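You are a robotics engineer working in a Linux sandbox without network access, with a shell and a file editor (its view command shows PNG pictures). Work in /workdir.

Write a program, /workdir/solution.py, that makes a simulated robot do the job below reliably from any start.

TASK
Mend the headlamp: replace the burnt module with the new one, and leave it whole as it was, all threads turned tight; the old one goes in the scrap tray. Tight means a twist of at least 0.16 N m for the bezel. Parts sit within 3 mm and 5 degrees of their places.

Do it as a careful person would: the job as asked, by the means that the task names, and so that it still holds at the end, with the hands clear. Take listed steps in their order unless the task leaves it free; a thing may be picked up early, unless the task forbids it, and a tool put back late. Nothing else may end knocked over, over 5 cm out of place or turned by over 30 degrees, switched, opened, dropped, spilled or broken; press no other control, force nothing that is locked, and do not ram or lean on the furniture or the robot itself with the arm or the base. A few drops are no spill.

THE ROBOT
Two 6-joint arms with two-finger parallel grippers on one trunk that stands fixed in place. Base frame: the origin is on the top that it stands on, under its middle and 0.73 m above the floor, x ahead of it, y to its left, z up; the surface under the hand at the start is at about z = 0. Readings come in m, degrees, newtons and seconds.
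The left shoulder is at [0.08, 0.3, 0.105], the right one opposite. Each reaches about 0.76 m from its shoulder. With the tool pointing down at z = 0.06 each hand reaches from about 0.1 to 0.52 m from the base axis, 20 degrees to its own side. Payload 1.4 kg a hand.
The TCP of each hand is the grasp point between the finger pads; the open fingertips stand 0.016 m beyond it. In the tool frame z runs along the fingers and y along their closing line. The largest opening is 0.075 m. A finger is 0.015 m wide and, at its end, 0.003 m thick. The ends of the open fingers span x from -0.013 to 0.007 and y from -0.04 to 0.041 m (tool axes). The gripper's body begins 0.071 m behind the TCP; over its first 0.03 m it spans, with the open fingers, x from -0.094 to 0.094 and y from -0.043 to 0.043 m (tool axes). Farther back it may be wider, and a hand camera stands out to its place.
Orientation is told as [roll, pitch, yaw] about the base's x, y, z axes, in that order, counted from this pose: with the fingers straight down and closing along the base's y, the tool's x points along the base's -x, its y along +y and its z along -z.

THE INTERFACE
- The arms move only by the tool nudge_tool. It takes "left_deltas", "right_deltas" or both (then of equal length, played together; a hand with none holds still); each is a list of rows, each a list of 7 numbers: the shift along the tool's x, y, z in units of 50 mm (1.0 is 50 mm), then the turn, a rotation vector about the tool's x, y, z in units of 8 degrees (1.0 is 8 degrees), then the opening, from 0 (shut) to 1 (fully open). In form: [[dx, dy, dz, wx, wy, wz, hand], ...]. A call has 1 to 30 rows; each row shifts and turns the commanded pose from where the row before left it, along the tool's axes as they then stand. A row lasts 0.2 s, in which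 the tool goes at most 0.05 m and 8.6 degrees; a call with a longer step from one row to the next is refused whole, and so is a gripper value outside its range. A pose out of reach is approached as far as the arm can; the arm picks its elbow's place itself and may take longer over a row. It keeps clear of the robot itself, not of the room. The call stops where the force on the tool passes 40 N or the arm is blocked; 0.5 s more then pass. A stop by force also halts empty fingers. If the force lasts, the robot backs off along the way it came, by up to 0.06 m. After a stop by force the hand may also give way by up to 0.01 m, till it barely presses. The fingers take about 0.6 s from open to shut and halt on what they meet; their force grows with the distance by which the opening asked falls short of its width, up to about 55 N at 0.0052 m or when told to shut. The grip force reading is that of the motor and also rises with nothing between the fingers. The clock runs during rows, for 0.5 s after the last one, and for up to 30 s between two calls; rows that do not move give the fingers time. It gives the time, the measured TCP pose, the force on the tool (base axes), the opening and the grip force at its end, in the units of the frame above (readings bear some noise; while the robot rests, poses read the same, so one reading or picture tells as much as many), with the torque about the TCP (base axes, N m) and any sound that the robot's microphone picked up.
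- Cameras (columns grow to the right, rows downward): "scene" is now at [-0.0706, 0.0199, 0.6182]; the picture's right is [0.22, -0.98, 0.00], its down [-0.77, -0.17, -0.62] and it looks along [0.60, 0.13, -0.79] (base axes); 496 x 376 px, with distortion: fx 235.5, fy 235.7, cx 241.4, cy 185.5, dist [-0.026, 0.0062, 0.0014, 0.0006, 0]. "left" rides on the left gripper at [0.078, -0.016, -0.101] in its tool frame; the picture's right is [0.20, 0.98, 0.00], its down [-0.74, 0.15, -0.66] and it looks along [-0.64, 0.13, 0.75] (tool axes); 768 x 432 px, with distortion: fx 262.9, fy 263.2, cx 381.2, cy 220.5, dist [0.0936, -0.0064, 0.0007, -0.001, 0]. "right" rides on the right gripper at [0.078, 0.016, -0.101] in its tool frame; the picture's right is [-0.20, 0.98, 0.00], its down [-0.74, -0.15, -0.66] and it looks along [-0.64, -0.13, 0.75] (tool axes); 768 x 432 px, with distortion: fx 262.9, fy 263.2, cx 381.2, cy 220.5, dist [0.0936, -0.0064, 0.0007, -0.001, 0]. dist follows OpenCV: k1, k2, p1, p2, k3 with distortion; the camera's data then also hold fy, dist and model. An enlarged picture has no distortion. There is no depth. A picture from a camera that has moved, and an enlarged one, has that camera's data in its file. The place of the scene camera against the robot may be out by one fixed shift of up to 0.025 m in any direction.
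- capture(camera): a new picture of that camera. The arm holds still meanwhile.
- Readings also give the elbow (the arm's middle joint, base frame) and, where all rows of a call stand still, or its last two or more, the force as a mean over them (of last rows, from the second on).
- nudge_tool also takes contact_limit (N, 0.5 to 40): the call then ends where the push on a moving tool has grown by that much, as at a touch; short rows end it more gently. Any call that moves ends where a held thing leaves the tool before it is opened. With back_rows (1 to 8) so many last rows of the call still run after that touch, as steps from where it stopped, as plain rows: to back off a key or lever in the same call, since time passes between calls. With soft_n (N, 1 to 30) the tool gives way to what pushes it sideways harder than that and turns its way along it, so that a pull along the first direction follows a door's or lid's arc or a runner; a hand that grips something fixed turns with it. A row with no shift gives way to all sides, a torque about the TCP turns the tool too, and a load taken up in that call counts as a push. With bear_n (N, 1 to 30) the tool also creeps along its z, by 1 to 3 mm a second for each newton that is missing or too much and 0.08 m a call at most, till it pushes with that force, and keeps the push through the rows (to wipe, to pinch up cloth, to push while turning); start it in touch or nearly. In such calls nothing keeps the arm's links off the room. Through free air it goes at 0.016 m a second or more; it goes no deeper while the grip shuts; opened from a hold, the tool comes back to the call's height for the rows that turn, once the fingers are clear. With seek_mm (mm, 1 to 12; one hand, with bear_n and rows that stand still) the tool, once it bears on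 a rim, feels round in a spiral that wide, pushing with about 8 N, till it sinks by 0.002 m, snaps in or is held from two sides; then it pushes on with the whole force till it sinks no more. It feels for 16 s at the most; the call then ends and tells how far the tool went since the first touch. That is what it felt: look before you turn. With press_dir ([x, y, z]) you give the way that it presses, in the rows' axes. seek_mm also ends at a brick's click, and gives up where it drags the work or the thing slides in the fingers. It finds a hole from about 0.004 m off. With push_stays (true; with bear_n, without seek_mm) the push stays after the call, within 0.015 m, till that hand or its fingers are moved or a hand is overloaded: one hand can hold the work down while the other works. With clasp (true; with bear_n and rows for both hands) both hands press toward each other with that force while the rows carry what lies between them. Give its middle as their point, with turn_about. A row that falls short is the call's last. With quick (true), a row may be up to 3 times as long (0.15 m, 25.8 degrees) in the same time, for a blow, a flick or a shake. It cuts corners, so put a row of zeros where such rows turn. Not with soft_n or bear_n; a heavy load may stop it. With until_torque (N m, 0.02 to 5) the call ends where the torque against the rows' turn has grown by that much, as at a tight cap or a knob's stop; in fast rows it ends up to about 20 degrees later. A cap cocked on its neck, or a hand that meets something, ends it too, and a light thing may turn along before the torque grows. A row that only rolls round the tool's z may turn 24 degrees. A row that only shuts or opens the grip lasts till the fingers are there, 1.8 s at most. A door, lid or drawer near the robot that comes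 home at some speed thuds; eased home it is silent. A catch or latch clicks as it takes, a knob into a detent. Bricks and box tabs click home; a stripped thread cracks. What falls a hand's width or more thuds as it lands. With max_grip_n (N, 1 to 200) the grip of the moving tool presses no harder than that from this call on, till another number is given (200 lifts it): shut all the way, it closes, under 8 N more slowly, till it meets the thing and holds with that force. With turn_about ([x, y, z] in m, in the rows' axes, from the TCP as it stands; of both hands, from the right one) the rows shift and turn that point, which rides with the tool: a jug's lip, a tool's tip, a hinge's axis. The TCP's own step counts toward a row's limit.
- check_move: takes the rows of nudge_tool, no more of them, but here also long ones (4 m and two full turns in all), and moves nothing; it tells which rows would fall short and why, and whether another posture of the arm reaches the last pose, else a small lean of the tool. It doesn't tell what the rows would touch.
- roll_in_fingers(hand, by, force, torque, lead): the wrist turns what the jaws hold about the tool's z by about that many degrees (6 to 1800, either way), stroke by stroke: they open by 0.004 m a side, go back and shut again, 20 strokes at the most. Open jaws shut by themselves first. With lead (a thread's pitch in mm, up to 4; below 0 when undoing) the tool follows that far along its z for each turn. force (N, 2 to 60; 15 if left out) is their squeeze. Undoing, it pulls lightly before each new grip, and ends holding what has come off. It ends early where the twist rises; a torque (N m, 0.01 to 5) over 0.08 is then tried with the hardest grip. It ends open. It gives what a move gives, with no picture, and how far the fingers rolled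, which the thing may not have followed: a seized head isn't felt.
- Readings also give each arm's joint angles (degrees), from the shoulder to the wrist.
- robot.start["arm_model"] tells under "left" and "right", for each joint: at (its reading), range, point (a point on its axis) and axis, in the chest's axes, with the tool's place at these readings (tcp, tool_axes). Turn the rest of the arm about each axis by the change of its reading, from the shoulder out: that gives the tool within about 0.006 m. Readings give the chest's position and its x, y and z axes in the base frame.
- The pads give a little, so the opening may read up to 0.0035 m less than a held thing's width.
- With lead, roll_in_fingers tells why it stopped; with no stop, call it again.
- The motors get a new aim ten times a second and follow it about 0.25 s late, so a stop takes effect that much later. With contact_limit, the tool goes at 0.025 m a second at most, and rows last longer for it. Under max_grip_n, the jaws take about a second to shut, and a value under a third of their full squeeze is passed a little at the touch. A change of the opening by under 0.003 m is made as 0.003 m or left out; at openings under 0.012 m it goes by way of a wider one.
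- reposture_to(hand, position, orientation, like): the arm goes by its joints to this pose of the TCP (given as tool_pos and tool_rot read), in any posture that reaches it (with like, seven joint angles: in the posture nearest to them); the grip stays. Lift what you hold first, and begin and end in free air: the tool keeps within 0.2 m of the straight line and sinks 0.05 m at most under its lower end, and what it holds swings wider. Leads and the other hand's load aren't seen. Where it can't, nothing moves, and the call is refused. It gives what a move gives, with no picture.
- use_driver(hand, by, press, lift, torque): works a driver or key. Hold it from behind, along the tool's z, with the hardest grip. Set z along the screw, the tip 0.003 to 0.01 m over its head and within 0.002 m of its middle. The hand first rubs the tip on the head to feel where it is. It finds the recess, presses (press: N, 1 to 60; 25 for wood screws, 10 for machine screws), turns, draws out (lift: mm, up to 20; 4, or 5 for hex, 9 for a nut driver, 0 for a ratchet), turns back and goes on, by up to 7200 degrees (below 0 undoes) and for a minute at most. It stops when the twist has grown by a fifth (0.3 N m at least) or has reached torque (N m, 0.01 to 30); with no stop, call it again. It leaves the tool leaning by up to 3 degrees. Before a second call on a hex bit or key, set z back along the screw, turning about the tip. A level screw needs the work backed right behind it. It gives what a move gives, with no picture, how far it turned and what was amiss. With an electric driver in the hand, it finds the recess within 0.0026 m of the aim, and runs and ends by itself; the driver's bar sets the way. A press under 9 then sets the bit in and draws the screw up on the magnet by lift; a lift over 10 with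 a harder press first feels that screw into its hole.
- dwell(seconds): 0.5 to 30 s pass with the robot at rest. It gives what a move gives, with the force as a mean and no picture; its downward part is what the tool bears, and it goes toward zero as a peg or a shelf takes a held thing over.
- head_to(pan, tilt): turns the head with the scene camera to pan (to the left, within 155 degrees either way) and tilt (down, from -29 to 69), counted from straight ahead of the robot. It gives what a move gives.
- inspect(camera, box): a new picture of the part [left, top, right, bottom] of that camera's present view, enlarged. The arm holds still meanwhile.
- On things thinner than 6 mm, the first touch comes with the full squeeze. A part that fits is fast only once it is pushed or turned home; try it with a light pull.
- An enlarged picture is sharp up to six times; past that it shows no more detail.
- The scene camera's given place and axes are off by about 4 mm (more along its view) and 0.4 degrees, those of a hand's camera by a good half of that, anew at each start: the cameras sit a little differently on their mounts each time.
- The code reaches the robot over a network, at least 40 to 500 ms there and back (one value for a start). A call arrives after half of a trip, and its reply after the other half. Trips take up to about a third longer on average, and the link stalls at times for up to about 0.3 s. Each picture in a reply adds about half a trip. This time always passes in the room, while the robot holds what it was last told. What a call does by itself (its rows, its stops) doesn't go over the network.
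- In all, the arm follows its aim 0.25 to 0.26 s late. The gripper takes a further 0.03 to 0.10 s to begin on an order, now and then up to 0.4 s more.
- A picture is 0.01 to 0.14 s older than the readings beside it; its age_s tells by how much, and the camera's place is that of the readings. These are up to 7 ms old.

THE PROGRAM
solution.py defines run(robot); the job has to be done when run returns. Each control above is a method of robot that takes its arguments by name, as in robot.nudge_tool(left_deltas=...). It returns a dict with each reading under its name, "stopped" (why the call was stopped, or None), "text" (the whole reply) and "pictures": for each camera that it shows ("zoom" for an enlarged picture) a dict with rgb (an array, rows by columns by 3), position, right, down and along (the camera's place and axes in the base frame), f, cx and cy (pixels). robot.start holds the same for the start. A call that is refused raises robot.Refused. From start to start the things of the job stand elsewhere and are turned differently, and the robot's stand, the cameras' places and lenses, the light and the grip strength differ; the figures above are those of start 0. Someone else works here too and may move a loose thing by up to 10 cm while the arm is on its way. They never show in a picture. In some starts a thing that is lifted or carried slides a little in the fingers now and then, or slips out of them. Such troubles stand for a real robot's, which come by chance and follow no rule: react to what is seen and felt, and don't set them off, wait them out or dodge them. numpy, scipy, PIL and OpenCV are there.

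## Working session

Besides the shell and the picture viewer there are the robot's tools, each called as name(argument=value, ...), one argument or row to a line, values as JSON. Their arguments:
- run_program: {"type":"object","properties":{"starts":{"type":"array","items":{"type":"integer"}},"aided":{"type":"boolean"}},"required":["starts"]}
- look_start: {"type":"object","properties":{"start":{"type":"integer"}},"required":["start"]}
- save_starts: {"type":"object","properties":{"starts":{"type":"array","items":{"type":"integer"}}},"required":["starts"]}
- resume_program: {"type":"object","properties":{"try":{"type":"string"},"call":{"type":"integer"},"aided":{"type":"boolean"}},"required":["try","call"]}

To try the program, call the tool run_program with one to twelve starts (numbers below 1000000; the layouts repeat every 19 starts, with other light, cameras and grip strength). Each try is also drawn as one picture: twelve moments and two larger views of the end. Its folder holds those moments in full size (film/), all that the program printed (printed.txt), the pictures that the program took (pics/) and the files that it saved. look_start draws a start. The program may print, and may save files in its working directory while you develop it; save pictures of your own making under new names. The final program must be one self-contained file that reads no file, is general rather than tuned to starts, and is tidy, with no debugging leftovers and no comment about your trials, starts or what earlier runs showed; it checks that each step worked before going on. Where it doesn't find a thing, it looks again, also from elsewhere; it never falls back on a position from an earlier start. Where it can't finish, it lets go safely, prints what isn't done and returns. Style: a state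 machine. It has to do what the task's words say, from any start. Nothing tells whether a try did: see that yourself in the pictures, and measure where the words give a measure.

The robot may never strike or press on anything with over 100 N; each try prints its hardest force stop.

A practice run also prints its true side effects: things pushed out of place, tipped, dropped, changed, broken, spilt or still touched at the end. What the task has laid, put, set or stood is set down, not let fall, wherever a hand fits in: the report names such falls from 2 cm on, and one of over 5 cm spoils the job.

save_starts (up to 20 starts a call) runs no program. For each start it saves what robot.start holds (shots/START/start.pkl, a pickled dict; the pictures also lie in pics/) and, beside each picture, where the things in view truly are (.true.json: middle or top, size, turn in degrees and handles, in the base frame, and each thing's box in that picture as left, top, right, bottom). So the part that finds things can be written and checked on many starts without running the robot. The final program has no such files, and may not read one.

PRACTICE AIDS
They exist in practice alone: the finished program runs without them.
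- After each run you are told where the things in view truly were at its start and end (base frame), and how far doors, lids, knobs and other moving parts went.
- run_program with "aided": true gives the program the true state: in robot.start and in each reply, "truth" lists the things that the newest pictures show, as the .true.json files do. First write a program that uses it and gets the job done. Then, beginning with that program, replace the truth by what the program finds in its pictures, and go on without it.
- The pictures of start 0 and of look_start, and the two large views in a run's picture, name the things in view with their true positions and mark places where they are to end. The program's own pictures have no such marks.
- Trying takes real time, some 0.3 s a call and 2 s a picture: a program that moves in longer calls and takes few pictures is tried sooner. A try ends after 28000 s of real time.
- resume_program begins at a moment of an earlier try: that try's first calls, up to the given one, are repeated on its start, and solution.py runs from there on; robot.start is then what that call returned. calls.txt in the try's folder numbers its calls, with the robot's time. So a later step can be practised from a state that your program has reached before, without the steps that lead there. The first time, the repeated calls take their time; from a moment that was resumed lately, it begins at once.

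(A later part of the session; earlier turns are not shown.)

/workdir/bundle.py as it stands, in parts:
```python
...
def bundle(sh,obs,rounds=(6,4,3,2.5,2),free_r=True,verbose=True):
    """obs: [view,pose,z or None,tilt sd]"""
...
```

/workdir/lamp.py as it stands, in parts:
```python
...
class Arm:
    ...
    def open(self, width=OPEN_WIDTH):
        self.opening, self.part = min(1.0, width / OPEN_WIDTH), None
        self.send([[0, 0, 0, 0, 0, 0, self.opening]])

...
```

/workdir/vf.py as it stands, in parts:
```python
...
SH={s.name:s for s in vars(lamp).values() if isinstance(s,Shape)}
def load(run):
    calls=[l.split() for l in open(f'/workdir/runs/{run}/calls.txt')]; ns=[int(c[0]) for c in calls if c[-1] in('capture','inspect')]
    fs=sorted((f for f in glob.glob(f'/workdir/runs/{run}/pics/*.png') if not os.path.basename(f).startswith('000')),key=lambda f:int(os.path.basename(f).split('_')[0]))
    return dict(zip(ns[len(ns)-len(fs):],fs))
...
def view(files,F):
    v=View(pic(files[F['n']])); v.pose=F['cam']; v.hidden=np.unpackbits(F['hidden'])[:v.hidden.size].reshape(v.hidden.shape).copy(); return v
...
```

```bash
cd /workdir; grep -v "look True" runs/020_start6/dbg.txt | sed 's/ err / e/; s/ from spot.*//' | cut -c1-130 | awk -F'[[ ]' '$2>=140 && $2<=290' | grep -v "TRUTH lens"
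```

```text
[140 233s] open l foot [319.6 -49.7  65.7] tilt 0.3 spin -60 e[-0.8 -0.4  1.0] F [-0.6, 1.0, -0.1] tw -0.01 w 0.052 0.0
[142 233s]     fit neck [316.9 -52.7  44.7] tilt [-0.1  0.1] sup 0.78 share 0.78
[143 234s] move l foot [317.4 -52.9  67.3] tilt 0.4 spin -60 e[ 0.7 -0.1 -1.1] F [3.5, -3.8, 1.9] tw 0.05 w 0.052
[144 235s] move l foot [316.0 -51.9  42.7] tilt 0.5 spin -60 e[-0.6  0.7 -2.0] F [3.0, -4.0, 1.3] tw 0.03 w 0.052
[145 238s] settle l foot [317.0 -52.4  43.8] tilt 0.2 spin -60 e[ 0.2  0.2 -0.9] F [-0.6, 1.8, -0.7] tw 0.02 w 0.052
[147 238s]     fit neck [316.4 -52.5  45.3] tilt [-0.2  0.0] sup 0.76 share 0.80
[148 241s] settle l foot [316.6 -52.5  45.1] tilt 0.1 spin -60 e[ 0.1  0.0 -0.2] F [-0.5, 1.0, -0.4] tw 0.01 w 0.052
[150 241s]     fit neck [316.5 -52.4  45.3] tilt [-0.3  0.0] sup 0.75 share 0.81
[151 245s]       TRUTH burnt module [320.0 -50.0  43.0] tilt 1 yaw -89.0
[151 245s] close l foot [316.1 -52.0  45.4] tilt 0.1 spin -60 e[-0.4  0.2  0.4] F [-0.9, 2.6, 0.7] tw -0.03 w 0.023 14.2
[152 246s]       TRUTH burnt module [320.0 -50.0  65.0] tilt 0 yaw -90.0
[152 246s] move l foot [316.7 -53.0  67.9] tilt 0.2 spin -60 e[ 0.1 -0.7 -1.3] F [3.6, -4.4, 1.4] tw -0.02 w 0.023
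[153 246s]       TRUTH burnt module [319.0 -50.0  65.0] tilt 0 yaw -90.0
[154 246s]     fit burnt module [311.8 -53.7  70.4] tilt [-0.4  0.3] sup 0.51 share 0.46
[155 250s]       TRUTH burnt module [428.0 135.0  70.0] tilt 1 yaw -120.0
[155 250s] move l foot [420.4 136.7  71.9] tilt 0.3 spin 0 e[ 2.2 -0.4  2.7] F [-2.2, 0.2, -0.9] tw 0.03 w 0.0228
[156 250s]   find_tray 156 [417.1 134.6  16.0]
[157 251s]       TRUTH burnt module [423.0 137.0  63.0] tilt 1 yaw -120.0
[157 251s] move l foot [418.1 135.8  68.3] tilt 0.2 spin 0 e[ 1.1  1.1 -1.0] F [1.1, -0.7, -0.2] tw 0.01 w 0.0228
[158 252s]       TRUTH burnt module [423.0 137.0  21.0] tilt 1 yaw -121.0
[158 252s] move l foot [417.1 135.3  24.9] tilt 0.2 spin 0 e[ 0.1  0.6 -3.1] F [3.1, -0.9, 0.7] tw -0.01 w 0.0228
[159 252s]       TRUTH burnt module [423.0 137.0  20.0] tilt 1 yaw -121.0
[160 252s]       TRUTH burnt module [423.0 137.0  19.0] tilt 1 yaw -121.0
[160 252s]     fit burnt module [418.6 138.4  28.7] tilt [-1.5  4.4] sup 0.65 share 0.59
[161 253s]       TRUTH burnt module [423.0 132.0  16.0] tilt 4 yaw -121.0
[161 253s] move l foot [417.3 134.1  25.2] tilt 0.4 spin 0 e[ 0.1 -0.4  3.2] F [0.3, -0.3, 0.6] tw -0.08 w 0.0228
[162 255s]       TRUTH burnt module [423.0 132.0  16.0] tilt 2 yaw -121.0
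[162 255s] move l foot [418.3 133.7  23.5] tilt 0.7 spin 0 e[ 1.0 -0.8  9.1] F [4.5, -1.7, 8.5] tw 0.05 w 0.023
[163 256s]       TRUTH burnt module [423.0 132.0  16.0] tilt 0 yaw -121.0
[163 256s] open l foot [416.2 134.8  18.6] tilt 0.2 spin 0 e[-0.9  0.2  4.1] F [-0.2, 0.0, 2.2] tw -0.01 w 0.0399 0.0
[164 257s] move l foot [417.0 134.7  73.4] tilt 0.2 spin 0 e[ 0.8 -0.0  1.6] F [-2.5, 2.0, -1.3] tw -0.01 w 0.0399
[166 257s]     fit burnt module [422.8 132.2  17.0] tilt [-0.0 -0.4] sup 0.72 share 0.92
[166 257s] ===== FIT_NEW
[166 257s] PLAN new module right lean 0 [-60, 0]
[167 262s] move l foot [304.9 393.5 149.4] tilt 0.2 spin 0 e[ 0.4  1.2 -0.6] F [0.0, -0.5, -1.6] tw 0.04 w 0.0399
[168 266s] move r foot [ 433.9 -119.5   65.2] tilt 0.2 spin -60 e[-1.5  0.9  0.5] F [-4.1, -3.1, -1.8] tw -0.01 w 0.0519
[169 267s] open r foot [ 433.9 -119.5   64.8] tilt 0.2 spin -60 e[-1.6  0.9  0.1] F [-3.4, -2.5, -1.0] tw -0.03 w 0.0519 0.1
[171 267s]     fit new module [ 433.4 -118.9   13.1] tilt [-0.3 -0.3] sup 0.89 share 0.97
[172 268s] move r foot [ 431.7 -119.0   66.5] tilt 0.3 spin -60 e[-1.6 -0.3 -0.4] F [2.5, 1.4, 0.4] tw -0.01 w 0.0519
[173 270s] move r foot [ 432.3 -118.5   12.4] tilt 0.3 spin -60 e[-1.1  0.2 -0.8] F [0.6, 1.4, 0.8] tw -0.05 w 0.0519
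[174 273s] settle r foot [ 431.7 -119.3   11.4] tilt 0.4 spin -60 e[-1.5 -0.4 -1.8] F [-2.3, -0.7, -1.0] tw 0.03 w 0.0519
[176 273s]     fit new module [ 433.4 -118.9   13.3] tilt [-0.3 -0.4] sup 0.89 share 0.98
[177 276s] settle r foot [ 432.7 -118.8   11.6] tilt 0.1 spin -60 e[-0.7  0.2 -1.7] F [-2.3, -1.6, -0.6] tw 0.03 w 0.0519
[179 276s]     fit new module [ 433.2 -118.5   13.4] tilt [-0.3 -0.4] sup 0.89 share 0.98
[180 280s] settle r foot [ 433.5 -119.0   13.6] tilt 0.1 spin -60 e[ 0.3 -0.5  0.2] F [0.5, 0.3, -0.4] tw 0.0 w 0.0519
[182 280s]     fit new module [ 433.5 -119.1   13.3] tilt [-0.3 -0.5] sup 0.89 share 0.98
[183 283s] close r foot [ 433.8 -118.7   13.7] tilt 0.0 spin -60 e[ 0.5 -0.2  0.7] F [1.5, 0.9, 0.8] tw -0.02 w 0.0228 14.6
[184 285s]       TRUTH new module [ 436.0 -119.0   69.0] tilt 1 yaw -35.0
[184 285s] move r foot [ 435.2 -118.2   70.8] tilt 0.5 spin -60 e[1.5 0.8 1.5] F [1.0, 0.5, 0.2] tw -0.01 w 0.0228
[186 285s]     fit new module [ 435.5 -117.9   70.8] tilt [-1.0 -1.0] sup 0.89 share 0.99
[187 288s]       TRUTH new module [323.0 -51.0  65.0] tilt 1 yaw -77.0
[187 288s] move r foot [321.6 -48.4  68.2] tilt 0.1 spin 0 e[ 1.1  0.7 -1.0] F [3.2, 2.0, 0.9] tw 0.06 w 0.0228
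[188 289s]       TRUTH new module [322.0 -52.0  52.0] tilt 1 yaw -77.0
[188 289s] move r foot [321.1 -49.0  53.6] tilt 0.1 spin 0 e[ 0.7  0.1 -3.4] F [1.7, 2.1, 0.8] tw 0.04 w 0.0228
[189 292s]       TRUTH new module [322.0 -51.0  53.0] tilt 1 yaw -77.0
[189 292s] settle r foot [320.9 -49.1  55.9] tilt 0.1 spin 0 e[ 0.4  0.1 -1.1] F [2.5, 1.1, -0.1] tw 0.02 w 0.0228
[191 292s]     fit new module [321.6 -51.3  54.7] tilt [0.2 0.5] sup 0.88 share 0.90
[191 292s]     fit neck [320.0 -49.9  43.0] tilt [-0.3  0.0] sup 0.86 share 0.97
[192 295s]       TRUTH new module [321.0 -50.0  56.0] tilt 0 yaw -77.0
[192 295s] settle r foot [321.4 -49.5  57.4] tilt 0.1 spin 0 e[1.3 0.4 0.4] F [0.9, 0.1, -0.5] tw 0.02 w 0.0228
[194 295s]     fit new module [320.9 -49.0  57.4] tilt [-0.1 -0.0] sup 0.88 share 0.87
[194 295s]     fit neck [320.1 -49.6  43.1] tilt [-0.3  0.0] sup 0.87 share 0.96
[195 298s]       TRUTH new module [319.0 -50.0  55.0] tilt 1 yaw -77.0
[195 298s] settle r foot [318.5 -50.1  55.9] tilt 0.3 spin 0 e[-1.5 -0.4 -1.1] F [-1.3, -2.1, -1.7] tw 0.03 w 0.0228
[197 298s]     fit new module [319.2 -50.0  56.1] tilt [0.2 0.2] sup 0.89 share 0.91
[197 298s]     fit neck [320.0 -49.8  43.1] tilt [-0.3  0.0] sup 0.87 share 0.97
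[198 301s]       TRUTH new module [320.0 -49.0  57.0] tilt 0 yaw -77.0
[198 301s] settle r foot [321.2 -48.8  57.7] tilt 0.3 spin 0 e[1.1 0.9 0.7] F [-0.3, -0.9, -0.7] tw 0.02 w 0.0228
[200 301s]     fit new module [320.5 -48.3  57.6] tilt [-0.2 -0.2] sup 0.88 share 0.87
[200 301s]     fit neck [320.1 -49.7  43.1] tilt [-0.3  0.1] sup 0.87 share 0.98
[201 304s]       TRUTH new module [320.0 -50.0  43.0] tilt 0 yaw -77.0
[201 304s] move r foot [320.3 -49.1  43.3] tilt 0.2 spin 0 e[0.2 0.6 2.3] F [-0.4, 0.2, 2.0] tw -0.02 w 0.0228
[203 304s]     fit new module [319.4 -48.9  43.9] tilt [ 0.1 -0.1] sup 0.87 share 0.72
[204 305s] open r foot [319.2 -48.9  44.0] tilt 0.1 spin 0 e[-0.0  0.6  2.4] F [-0.7, -0.4, 0.3] tw -0.02 w 0.0398 0.1
[205 306s] move r foot [319.8 -47.5  67.4] tilt 0.2 spin 0 e[0.6 1.3 2.8] F [-1.0, -0.8, -0.4] tw 0.01 w 0.0398
[207 306s]     fit new module [319.6 -49.4  43.8] tilt [-0.3 -0.1] sup 0.87 share 0.80
[207 306s] ===== FIT_OPTICS
[207 306s] PLAN reflector and lens right lean 0 [0, 0]
[208 308s] move r foot [243.6 -71.1  71.3] tilt 0.3 spin 0 e[-0.1 -0.7  2.5] F [2.1, 3.1, 1.3] tw -0.01 w 0.0398
[209 309s] open r foot [243.3 -71.2  71.2] tilt 0.3 spin 0 e[-0.3 -0.8  2.5] F [1.4, 1.3, 0.5] tw -0.02 w 0.0638 0.1
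[211 309s]     fit reflector and lens [243.7 -70.0  11.6] tilt [-0.0  0.0] sup 0.78 share 0.90
[212 311s] move r foot [243.1 -71.4  73.8] tilt 0.2 spin 0 e[-0.6 -1.5  2.7] F [-1.3, -2.3, -0.9] tw -0.02 w 0.0638
[213 313s] move r foot [243.9 -69.3  12.1] tilt 0.4 spin 0 e[0.2 0.5 0.5] F [-0.4, -0.1, 1.8] tw -0.01 w 0.0638
[214 316s] settle r foot [243.4 -70.1  12.9] tilt 0.2 spin 0 e[-0.3 -0.2  1.3] F [0.1, -0.7, 0.1] tw 0.02 w 0.0638
[216 316s]     fit reflector and lens [243.5 -70.6  12.0] tilt [-0.0  0.1] sup 0.75 share 0.94
[217 319s] close r foot [244.3 -70.2  13.1] tilt 0.3 spin 0 e[-0.0 -0.1  1.4] F [0.6, -0.5, 0.6] tw 0.01 w 0.0337 12.3
[218 321s]       TRUTH reflector [244.0 -72.0  68.0] tilt 0 yaw -82.0
[218 321s] move r foot [244.7 -70.3  69.8] tilt 0.1 spin 0 e[ 1.2  0.3 -0.1] F [0.5, 0.7, -1.1] tw 0.03 w 0.0337
[220 321s]     fit reflector and lens [244.4 -71.1  68.6] tilt [0.2 0.6] sup 0.80 share 0.98
[221 323s]       TRUTH reflector [319.0 -48.0  70.0] tilt 1 yaw -89.0
[221 323s] move r foot [320.4 -48.8  69.8] tilt 0.2 spin 0 e[0.3 0.8 0.0] F [-3.4, -0.9, -1.5] tw 0.0 w 0.0337
[222 324s]       TRUTH reflector [319.0 -48.0  71.0] tilt 0 yaw -89.0
[222 324s] move r foot [320.0 -48.8  71.1] tilt 0.1 spin 0 e[-0.1  0.9  1.1] F [-1.9, -1.3, -0.6] tw -0.03 w 0.0337
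[223 326s]       TRUTH reflector [318.0 -48.0  70.0] tilt 0 yaw -89.0
[223 326s] settle r foot [320.0 -48.9  69.9] tilt 0.0 spin 0 e[-0.0  0.9 -0.1] F [-2.3, -1.3, -1.4] tw -0.04 w 0.0337
[225 326s]     fit reflector and lens [318.5 -47.2  70.3] tilt [ 0.2 -0.1] sup 0.75 share 0.96
[225 326s]     fit neck [319.9 -49.7  42.9] tilt [-0.3  0.1] sup 0.84 share 0.97
[226 330s]       TRUTH reflector [320.0 -50.0  68.0] tilt 0 yaw -90.0
[226 330s] settle r foot [319.6 -49.6  68.6] tilt 0.1 spin 0 e[-0.3  0.1 -1.4] F [1.4, 2.7, -0.5] tw -0.01 w 0.0337
[228 330s]     fit reflector and lens [319.9 -49.7  68.4] tilt [0.1 0.1] sup 0.77 share 0.99
[228 330s]     fit neck [320.1 -50.0  42.9] tilt [-0.3  0.1] sup 0.84 share 0.96
[229 332s]       TRUTH reflector [319.0 -50.0  55.0] tilt 0 yaw -90.0
[229 332s] move r foot [319.9 -49.5  54.3] tilt 0.1 spin 0 e[-0.2  0.6  1.3] F [0.9, 0.7, 4.0] tw -0.02 w 0.0337
[231 332s]     fit reflector and lens [319.4 -49.7  54.8] tilt [0.0 0.1] sup 0.82 share 0.98
[232 333s] open r foot [319.4 -49.8  54.8] tilt 0.1 spin 0 e[-0.2  0.5  1.3] F [0.6, 1.5, 1.5] tw 0.01 w 0.0517 0.0
[233 334s] move r foot [319.2 -49.8  94.8] tilt 0.1 spin 0 e[-0.2  0.0  1.9] F [-2.3, -2.3, -1.9] tw 0.01 w 0.0517
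[235 334s]     fit reflector and lens [319.6 -49.7  54.7] tilt [0.2 0.2] sup 0.85 share 0.88
[235 334s] ===== FIT_BEZEL
[235 334s] PLAN bezel right lean 0 [0, 60]
[236 338s] move r foot [ 245.2 -168.8   87.9] tilt 0.7 spin 0 e[ 0.6 -0.1  1.2] F [0.3, 0.3, 0.9] tw -0.01 w 0.0517
[237 339s] open r foot [ 245.2 -169.2   87.6] tilt 0.6 spin 0 e[ 0.6 -0.5  0.9] F [0.9, 0.9, 0.4] tw -0.01 w 0.0746 0.0
[239 339s]     fit bezel [ 244.4 -169.1   12.0] tilt [-0.0  0.1] sup 0.74 share 0.79
[240 340s] move r foot [ 244.0 -170.0   87.9] tilt 0.0 spin 0 e[-0.4 -0.9 -0.3] F [-3.2, -0.7, -1.8] tw 0.0 w 0.0746
[241 342s] move r foot [ 243.3 -169.2   13.6] tilt 0.0 spin 0 e[-1.1 -0.1  1.6] F [-0.5, -1.0, 1.2] tw -0.01 w 0.0746
[242 345s] settle r foot [ 243.8 -169.5   12.7] tilt 0.0 spin 0 e[-0.6 -0.4  0.7] F [-0.9, 0.8, -1.1] tw 0.02 w 0.0746
[244 345s]     fit bezel [ 244.1 -169.0   12.5] tilt [0.1 0.1] sup 0.75 share 0.77
[245 348s]       TRUTH bezel [ 245.0 -170.0   12.0] tilt 0 yaw 80.0
[245 348s] close r foot [ 244.5 -168.9   12.7] tilt 0.2 spin 0 e[-0.7 -0.0  0.8] F [-0.3, -0.3, 0.9] tw 0.02 w 0.0462 18.5
[246 351s]       TRUTH bezel [ 244.0 -170.0   94.0] tilt 0 yaw 80.0
[246 351s] move r foot [ 243.7 -168.8   95.4] tilt 0.4 spin 0 e[-0.5  0.1  0.7] F [-0.3, -0.9, -1.7] tw 0.01 w 0.0462
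[248 351s]     fit bezel [ 244.4 -169.4   94.8] tilt [-0.2 -0.1] sup 0.77 share 0.90
[249 354s]       TRUTH bezel [320.0 -51.0  96.0] tilt 0 yaw 28.0
[249 354s] move r foot [319.7 -50.9  96.2] tilt 0.2 spin 60 e[-0.5 -1.0  1.6] F [-2.0, -3.7, -2.4] tw 0.02 w 0.0462
[250 355s]       TRUTH bezel [320.0 -51.0  95.0] tilt 0 yaw 28.0
[250 355s] move r foot [320.6 -50.7  95.2] tilt 0.4 spin 60 e[ 0.3 -0.8  2.2] F [0.8, -0.5, -0.3] tw 0.0 w 0.0462
[251 358s]       TRUTH bezel [320.0 -51.0  94.0] tilt 0 yaw 28.0
[251 358s] settle r foot [320.1 -50.9  93.8] tilt 0.2 spin 60 e[-0.1 -0.8  0.8] F [-1.9, -1.8, -2.3] tw -0.03 w 0.0462
[253 358s]     fit bezel [320.1 -51.6  93.7] tilt [-0.1 -0.0] sup 0.73 share 0.85
[253 358s]     fit reflector and lens [319.6 -50.9  54.3] tilt [ 0.0 -0.1] sup 0.46 share 0.97
[253 358s]     fit neck [316.8 -49.2  43.1] tilt [-0.0  0.0] sup 0.70 share 0.51
[254 361s]       TRUTH bezel [318.0 -48.0  92.0] tilt 0 yaw 29.0
[254 361s] settle r foot [318.5 -49.4  92.5] tilt 0.2 spin 60 e[ 1.6 -0.2 -0.5] F [-1.0, -0.9, -0.1] tw -0.01 w 0.0462
[256 361s]     fit bezel [317.6 -49.0  92.3] tilt [-0.2  0.1] sup 0.77 share 0.84
[256 361s]     fit reflector and lens [318.4 -50.3  54.4] tilt [-0.0  0.0] sup 0.27 share 0.59
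[256 361s]     fit neck [316.6 -49.0  43.3] tilt [ 0.0 -0.0] sup 0.73 share 0.51
[257 364s]       TRUTH bezel [316.0 -48.0  93.0] tilt 0 yaw 29.0
[257 364s] settle r foot [315.8 -48.2  93.0] tilt 0.1 spin 60 e[-0.8  0.9  0.0] F [0.7, 0.6, 0.0] tw 0.05 w 0.0462
[259 364s]     fit bezel [316.4 -49.1  93.1] tilt [-0.1  0.2] sup 0.73 share 0.82
[259 364s]     fit reflector and lens [318.3 -50.1  54.5] tilt [-0.0  0.0] sup 0.27 share 0.55
[259 364s]     fit neck [316.6 -48.8  43.1] tilt [-0.0  0.0] sup 0.76 share 0.49
[260 368s]       TRUTH new module [319.0 -50.0  43.0] tilt 0 yaw -76.0
[260 368s]       TRUTH reflector [319.0 -49.0  55.0] tilt 0 yaw -89.0
[260 368s]       TRUTH bezel [317.0 -48.0  49.0] tilt 1 yaw 29.0
[260 368s] move r foot [317.0 -48.6  49.4] tilt 0.4 spin 60 e[0.3 0.2 3.4] F [2.2, 1.1, 5.5] tw -0.01 w 0.0462
[261 368s]       TRUTH reflector [318.0 -49.0  55.0] tilt 0 yaw -89.0
[262 368s]     fit bezel [317.1 -48.8  49.9] tilt [-1.1  0.2] sup 0.63 share 0.61
[263 375s]       TRUTH bezel [317.0 -48.0  50.0] tilt 0 yaw 29.0
[263 375s] wiggle r foot [316.7 -48.8  50.3] tilt 0.6 spin 60 e[-0.2  0.1  4.3] F [-0.2, -0.8, 0.8] tw -0.02 w 0.0462
[265 375s]     fit bezel [317.0 -48.4  50.1] tilt [-0.7 -0.1] sup 0.63 share 0.63
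[266 382s] wiggle r foot [317.1 -47.6  50.6] tilt 0.7 spin 60 e[0.2 1.0 4.6] F [1.7, 2.0, 1.4] tw -0.06 w 0.0462
[268 382s]     fit bezel [317.3 -47.9  50.4] tilt [-0.5 -0.4] sup 0.63 share 0.61
[269 386s]       TRUTH bezel [317.0 -48.0  94.0] tilt 0 yaw 29.0
[269 386s] move r foot [317.3 -49.7  94.3] tilt 0.3 spin 60 e[ 0.6 -0.9  1.3] F [-4.1, -2.8, -2.2] tw 0.0 w 0.0462
[270 388s]       TRUTH bezel [317.0 -47.0  92.0] tilt 0 yaw 29.0
[270 388s] settle r foot [316.7 -48.1  92.4] tilt 0.1 spin 60 e[ 0.1  0.7 -0.6] F [-1.0, -1.7, -0.5] tw 0.02 w 0.0462
[271 388s]       TRUTH reflector [319.0 -49.0  55.0] tilt 0 yaw -90.0
[272 388s]     fit bezel [316.5 -47.9  92.3] tilt [ 0.3 -0.2] sup 0.72 share 0.80
[272 388s]     fit reflector and lens [318.9 -49.5  54.5] tilt [-0.0  0.0] sup 0.25 share 0.54
[272 388s]     fit neck [316.5 -48.6  43.2] tilt [-0.0 -0.0] sup 0.76 share 0.46
[273 393s]       TRUTH bezel [317.0 -49.0  50.0] tilt 0 yaw 29.0
[273 393s] move r foot [317.2 -48.8  49.6] tilt 0.3 spin 60 e[ 0.6 -0.3  3.7] F [2.7, 2.1, 4.8] tw 0.01 w 0.0462
[275 393s]     fit bezel [316.8 -48.9  50.0] tilt [-0.7 -0.0] sup 0.65 share 0.63
[276 400s]       TRUTH bezel [318.0 -48.0  50.0] tilt 0 yaw 29.0
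[276 400s] wiggle r foot [317.1 -47.7  50.3] tilt 0.6 spin 60 e[0.3 0.9 4.3] F [0.3, 0.9, 0.0] tw 0.08 w 0.0462
[278 400s]     fit bezel [317.8 -47.6  50.2] tilt [-0.7 -0.2] sup 0.64 share 0.63
[279 407s] wiggle r foot [317.6 -48.2  50.3] tilt 0.7 spin 60 e[0.8 0.2 4.3] F [-0.4, -1.0, -0.5] tw 0.03 w 0.0462
[281 407s]     fit bezel [317.7 -48.4  50.2] tilt [-0.6 -0.2] sup 0.65 share 0.62
[282 410s]       TRUTH bezel [318.0 -48.0  95.0] tilt 0 yaw 29.0
[282 410s] move r foot [318.0 -48.5  94.9] tilt 0.5 spin 60 e[1.3 0.1 1.9] F [-1.5, -2.0, -1.3] tw 0.02 w 0.0462
[283 413s]       TRUTH bezel [316.0 -48.0  93.0] tilt 0 yaw 29.0
[283 413s] settle r foot [316.0 -48.7  93.3] tilt 0.2 spin 60 e[-0.4 -0.0  0.3] F [-0.6, -1.3, -0.9] tw -0.03 w 0.0462
[285 413s]     fit bezel [315.9 -48.0  92.9] tilt [0.4 0.0] sup 0.72 share 0.79
[285 413s]     fit reflector and lens [319.0 -49.5  54.4] tilt [-0.0  0.0] sup 0.25 share 0.51
[285 413s]     fit neck [316.5 -48.3  43.2] tilt [ 0.0 -0.0] sup 0.77 share 0.49
[286 417s]       TRUTH bezel [317.0 -48.0  50.0] tilt 0 yaw 29.0
[286 417s] move r foot [318.0 -47.8  49.6] tilt 0.3 spin 60 e[1.3 0.3 3.6] F [4.6, 2.1, 3.9] tw 0.02 w 0.0462
[288 417s]     fit bezel [317.2 -48.1  50.0] tilt [-0.7 -0.0] sup 0.63 share 0.62
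[289 424s]       TRUTH bezel [318.0 -47.0  50.0] tilt 0 yaw 29.0
[289 424s] wiggle r foot [317.5 -47.4  50.2] tilt 0.7 spin 60 e[0.6 0.7 4.2] F [-0.6, 0.2, -0.3] tw -0.01 w 0.0462
```

```bash
cd /workdir; python3 vf.py 020_start6 252 253 149 150 154 160; grep -n "look" runs/020_start6/dbg.txt | awk -F'[[ ]' '($2>=134 && $2<=166)||$2<10'
```

```text
12:[5 6s]   look True jump [-4.9  9.0 -2.7] dq [-1.0  0.7  0.7  3.0 -0.5  2.1]
14:[7 11s]   look True jump [-2.1  3.2 -2.5] dq [ 0.4  0.5  1.3  2.8 -0.8  3.8]
16:[9 13s]   look True jump [-0.1 -1.5  1.1] dq [ 0.3  0.6  1.2  2.8 -0.8  3.7]
195:[136 223s]   look True jump [-0.2  0.2  0.2] dq [-0.1  0.6  0.1  0.2  2.0 -1.2]
202:[141 233s]   look True jump [1.6 0.7 2.7] dq [ 0.2 -0.3  2.0  3.1 -0.8  3.6]
207:[146 238s]   look True jump [-0.3 -0.3 -0.6] dq [ 0.1 -0.2  1.9  3.1 -0.8  3.5]
210:[149 241s]   look True jump [ 0.0  0.3 -0.3] dq [ 0.1 -0.1  1.9  3.1 -0.8  3.4]
217:[153 246s]   look True jump [-0.1  0.6 -0.5] dq [ 0.1 -0.0  1.8  3.2 -0.7  3.4]
221:[156 250s]   look True jump [ 3.2 -0.6  2.7] dq [ 0.3 -0.1  1.7  3.2 -0.9  3.8]
228:[159 252s]   look True jump [0.5 2.6 0.0] dq [ 0.1  0.0  1.6  3.1 -1.0  3.6]
238:[165 257s]   look True jump [ 0.5 -0.7  0.6] dq [-0.0  0.0  1.6  3.0 -1.1  3.6]
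```

View /workdir/pics/m.png

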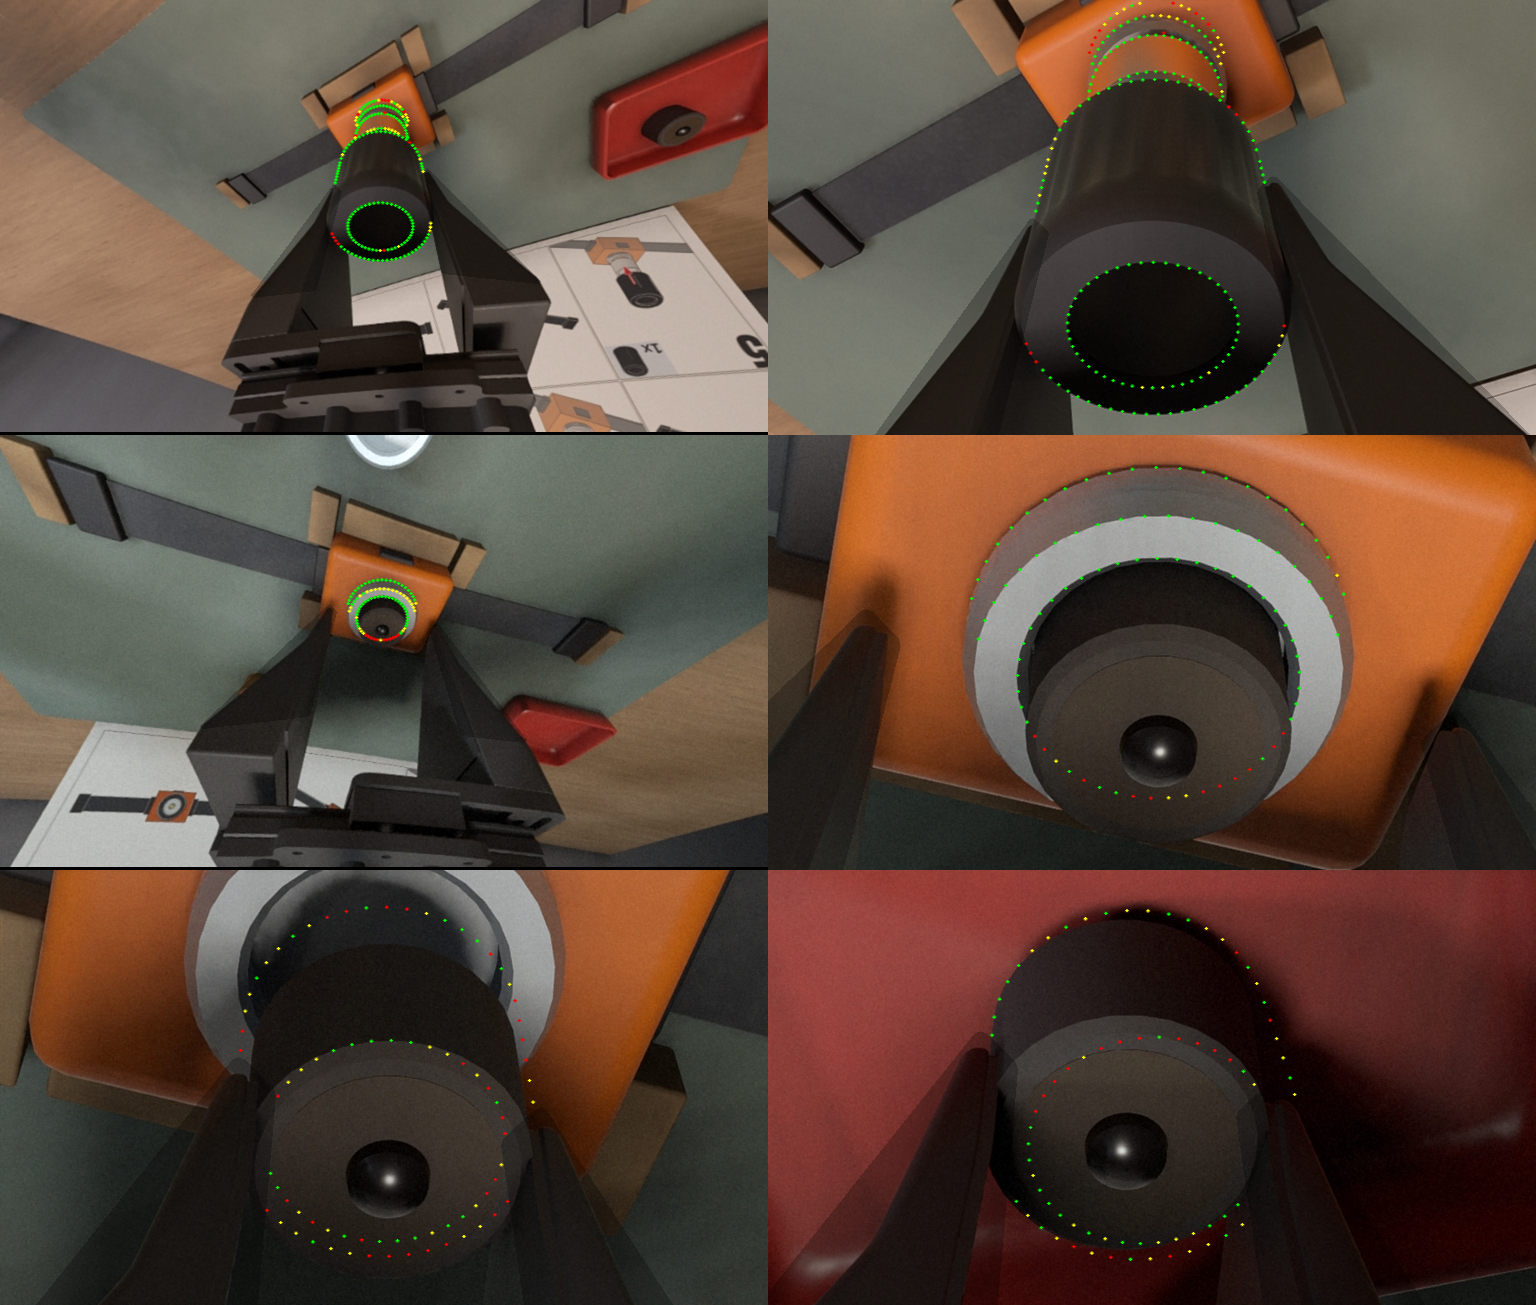

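```bash
cd /workdir; tail -1 runs/020_start6/dbg.txt; cat > t_b2.py <<'E'
"""recalibrate shapes from runs: python3 t_b2.py run..."""
from vf import *
from bundle import bundle
O={}
for run in sys.argv[1:]:
    files=load(run); 
    for F in pickle.load(open(f'runs/{run}/fits.pkl','rb')):
        z=F['pose'][2,3]; held=F['tilt']>.05
        if not F['zoom'] or F['share']<.68 or np.linalg.norm(F['cam'][:3,3]-F['pose'][:3,3])>.19: continue
        zz=.043 if F['name'] in('neck','stack') or (F['name']=='new module' and abs(z-.0435)<.0015) else .012 if abs(z-.012)<.002 and not held else None
        O.setdefault(F['name'],[]).append([view(files,F),F['pose'],zz,.05 if held else .008])
for k,obs in O.items():
    if len(obs)>30: obs=[o for o in obs if o[2]][:20]+[o for o in obs if not o[2]][::len(obs)//15]
    bundle(SH[k],obs,rounds=(4,3,2.5),verbose=False); print('   z resid',[round(float((o[1][2,3]-o[2])*1000),1) for o in obs if o[2]])
E
python3 t_b2.py 020_start6
```

```text
[312 466s] END real 918
bezel 13 [(23.67, 0, 'near', 1), (14.62, 48.66, 'near', 0), (14.57, 48.73, 'far', 1), (22.25, 48.52, 'far', 1)] [(23.65, 3, 40, 1)]
   inlier [0.82, 1.0, 0.81, 0.74, 0.72] mad [0.18, 0.07, 0.21, 0.18, 0.33]
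   z resid [-0.0]
reflector and lens 12 [(17.62, 32.23, 'all', -1), (17.69, 23.38, 'near', 0), (17.62, 0, 'near', 0)] [(17.71, 2, 22, 0)]
   inlier [0.93, 0.68, 0.98, 0.7] mad [0.27, 0.53, 0.29, 0.45]
   z resid [-0.0]
neck 9 [(19.07, 0, 'near', 0), (17.8, 7.02, 'near', 0), (13.72, 7.24, 'all', 1)] []
   inlier [0.92, 0.95, 0.76] mad [0.24, 0.26, 0.26]
   z resid [0.4, 0.6, 0.5, -0.3, -0.3, -0.3, -0.3, -0.1, -0.1]
new module 10 [(12.15, 16.36, 'far', 0), (9.74, 17.42, 'all', -1), (12.22, 0, 'near', 0)] [(12.22, 2, 15, 0)]
   inlier [0.8, 1.0, 0.81, 0.89] mad [0.3, 0.11, 0.19, 0.24]
   z resid [0.2, 0.3, 0.2, -0.2, -0.3]
```

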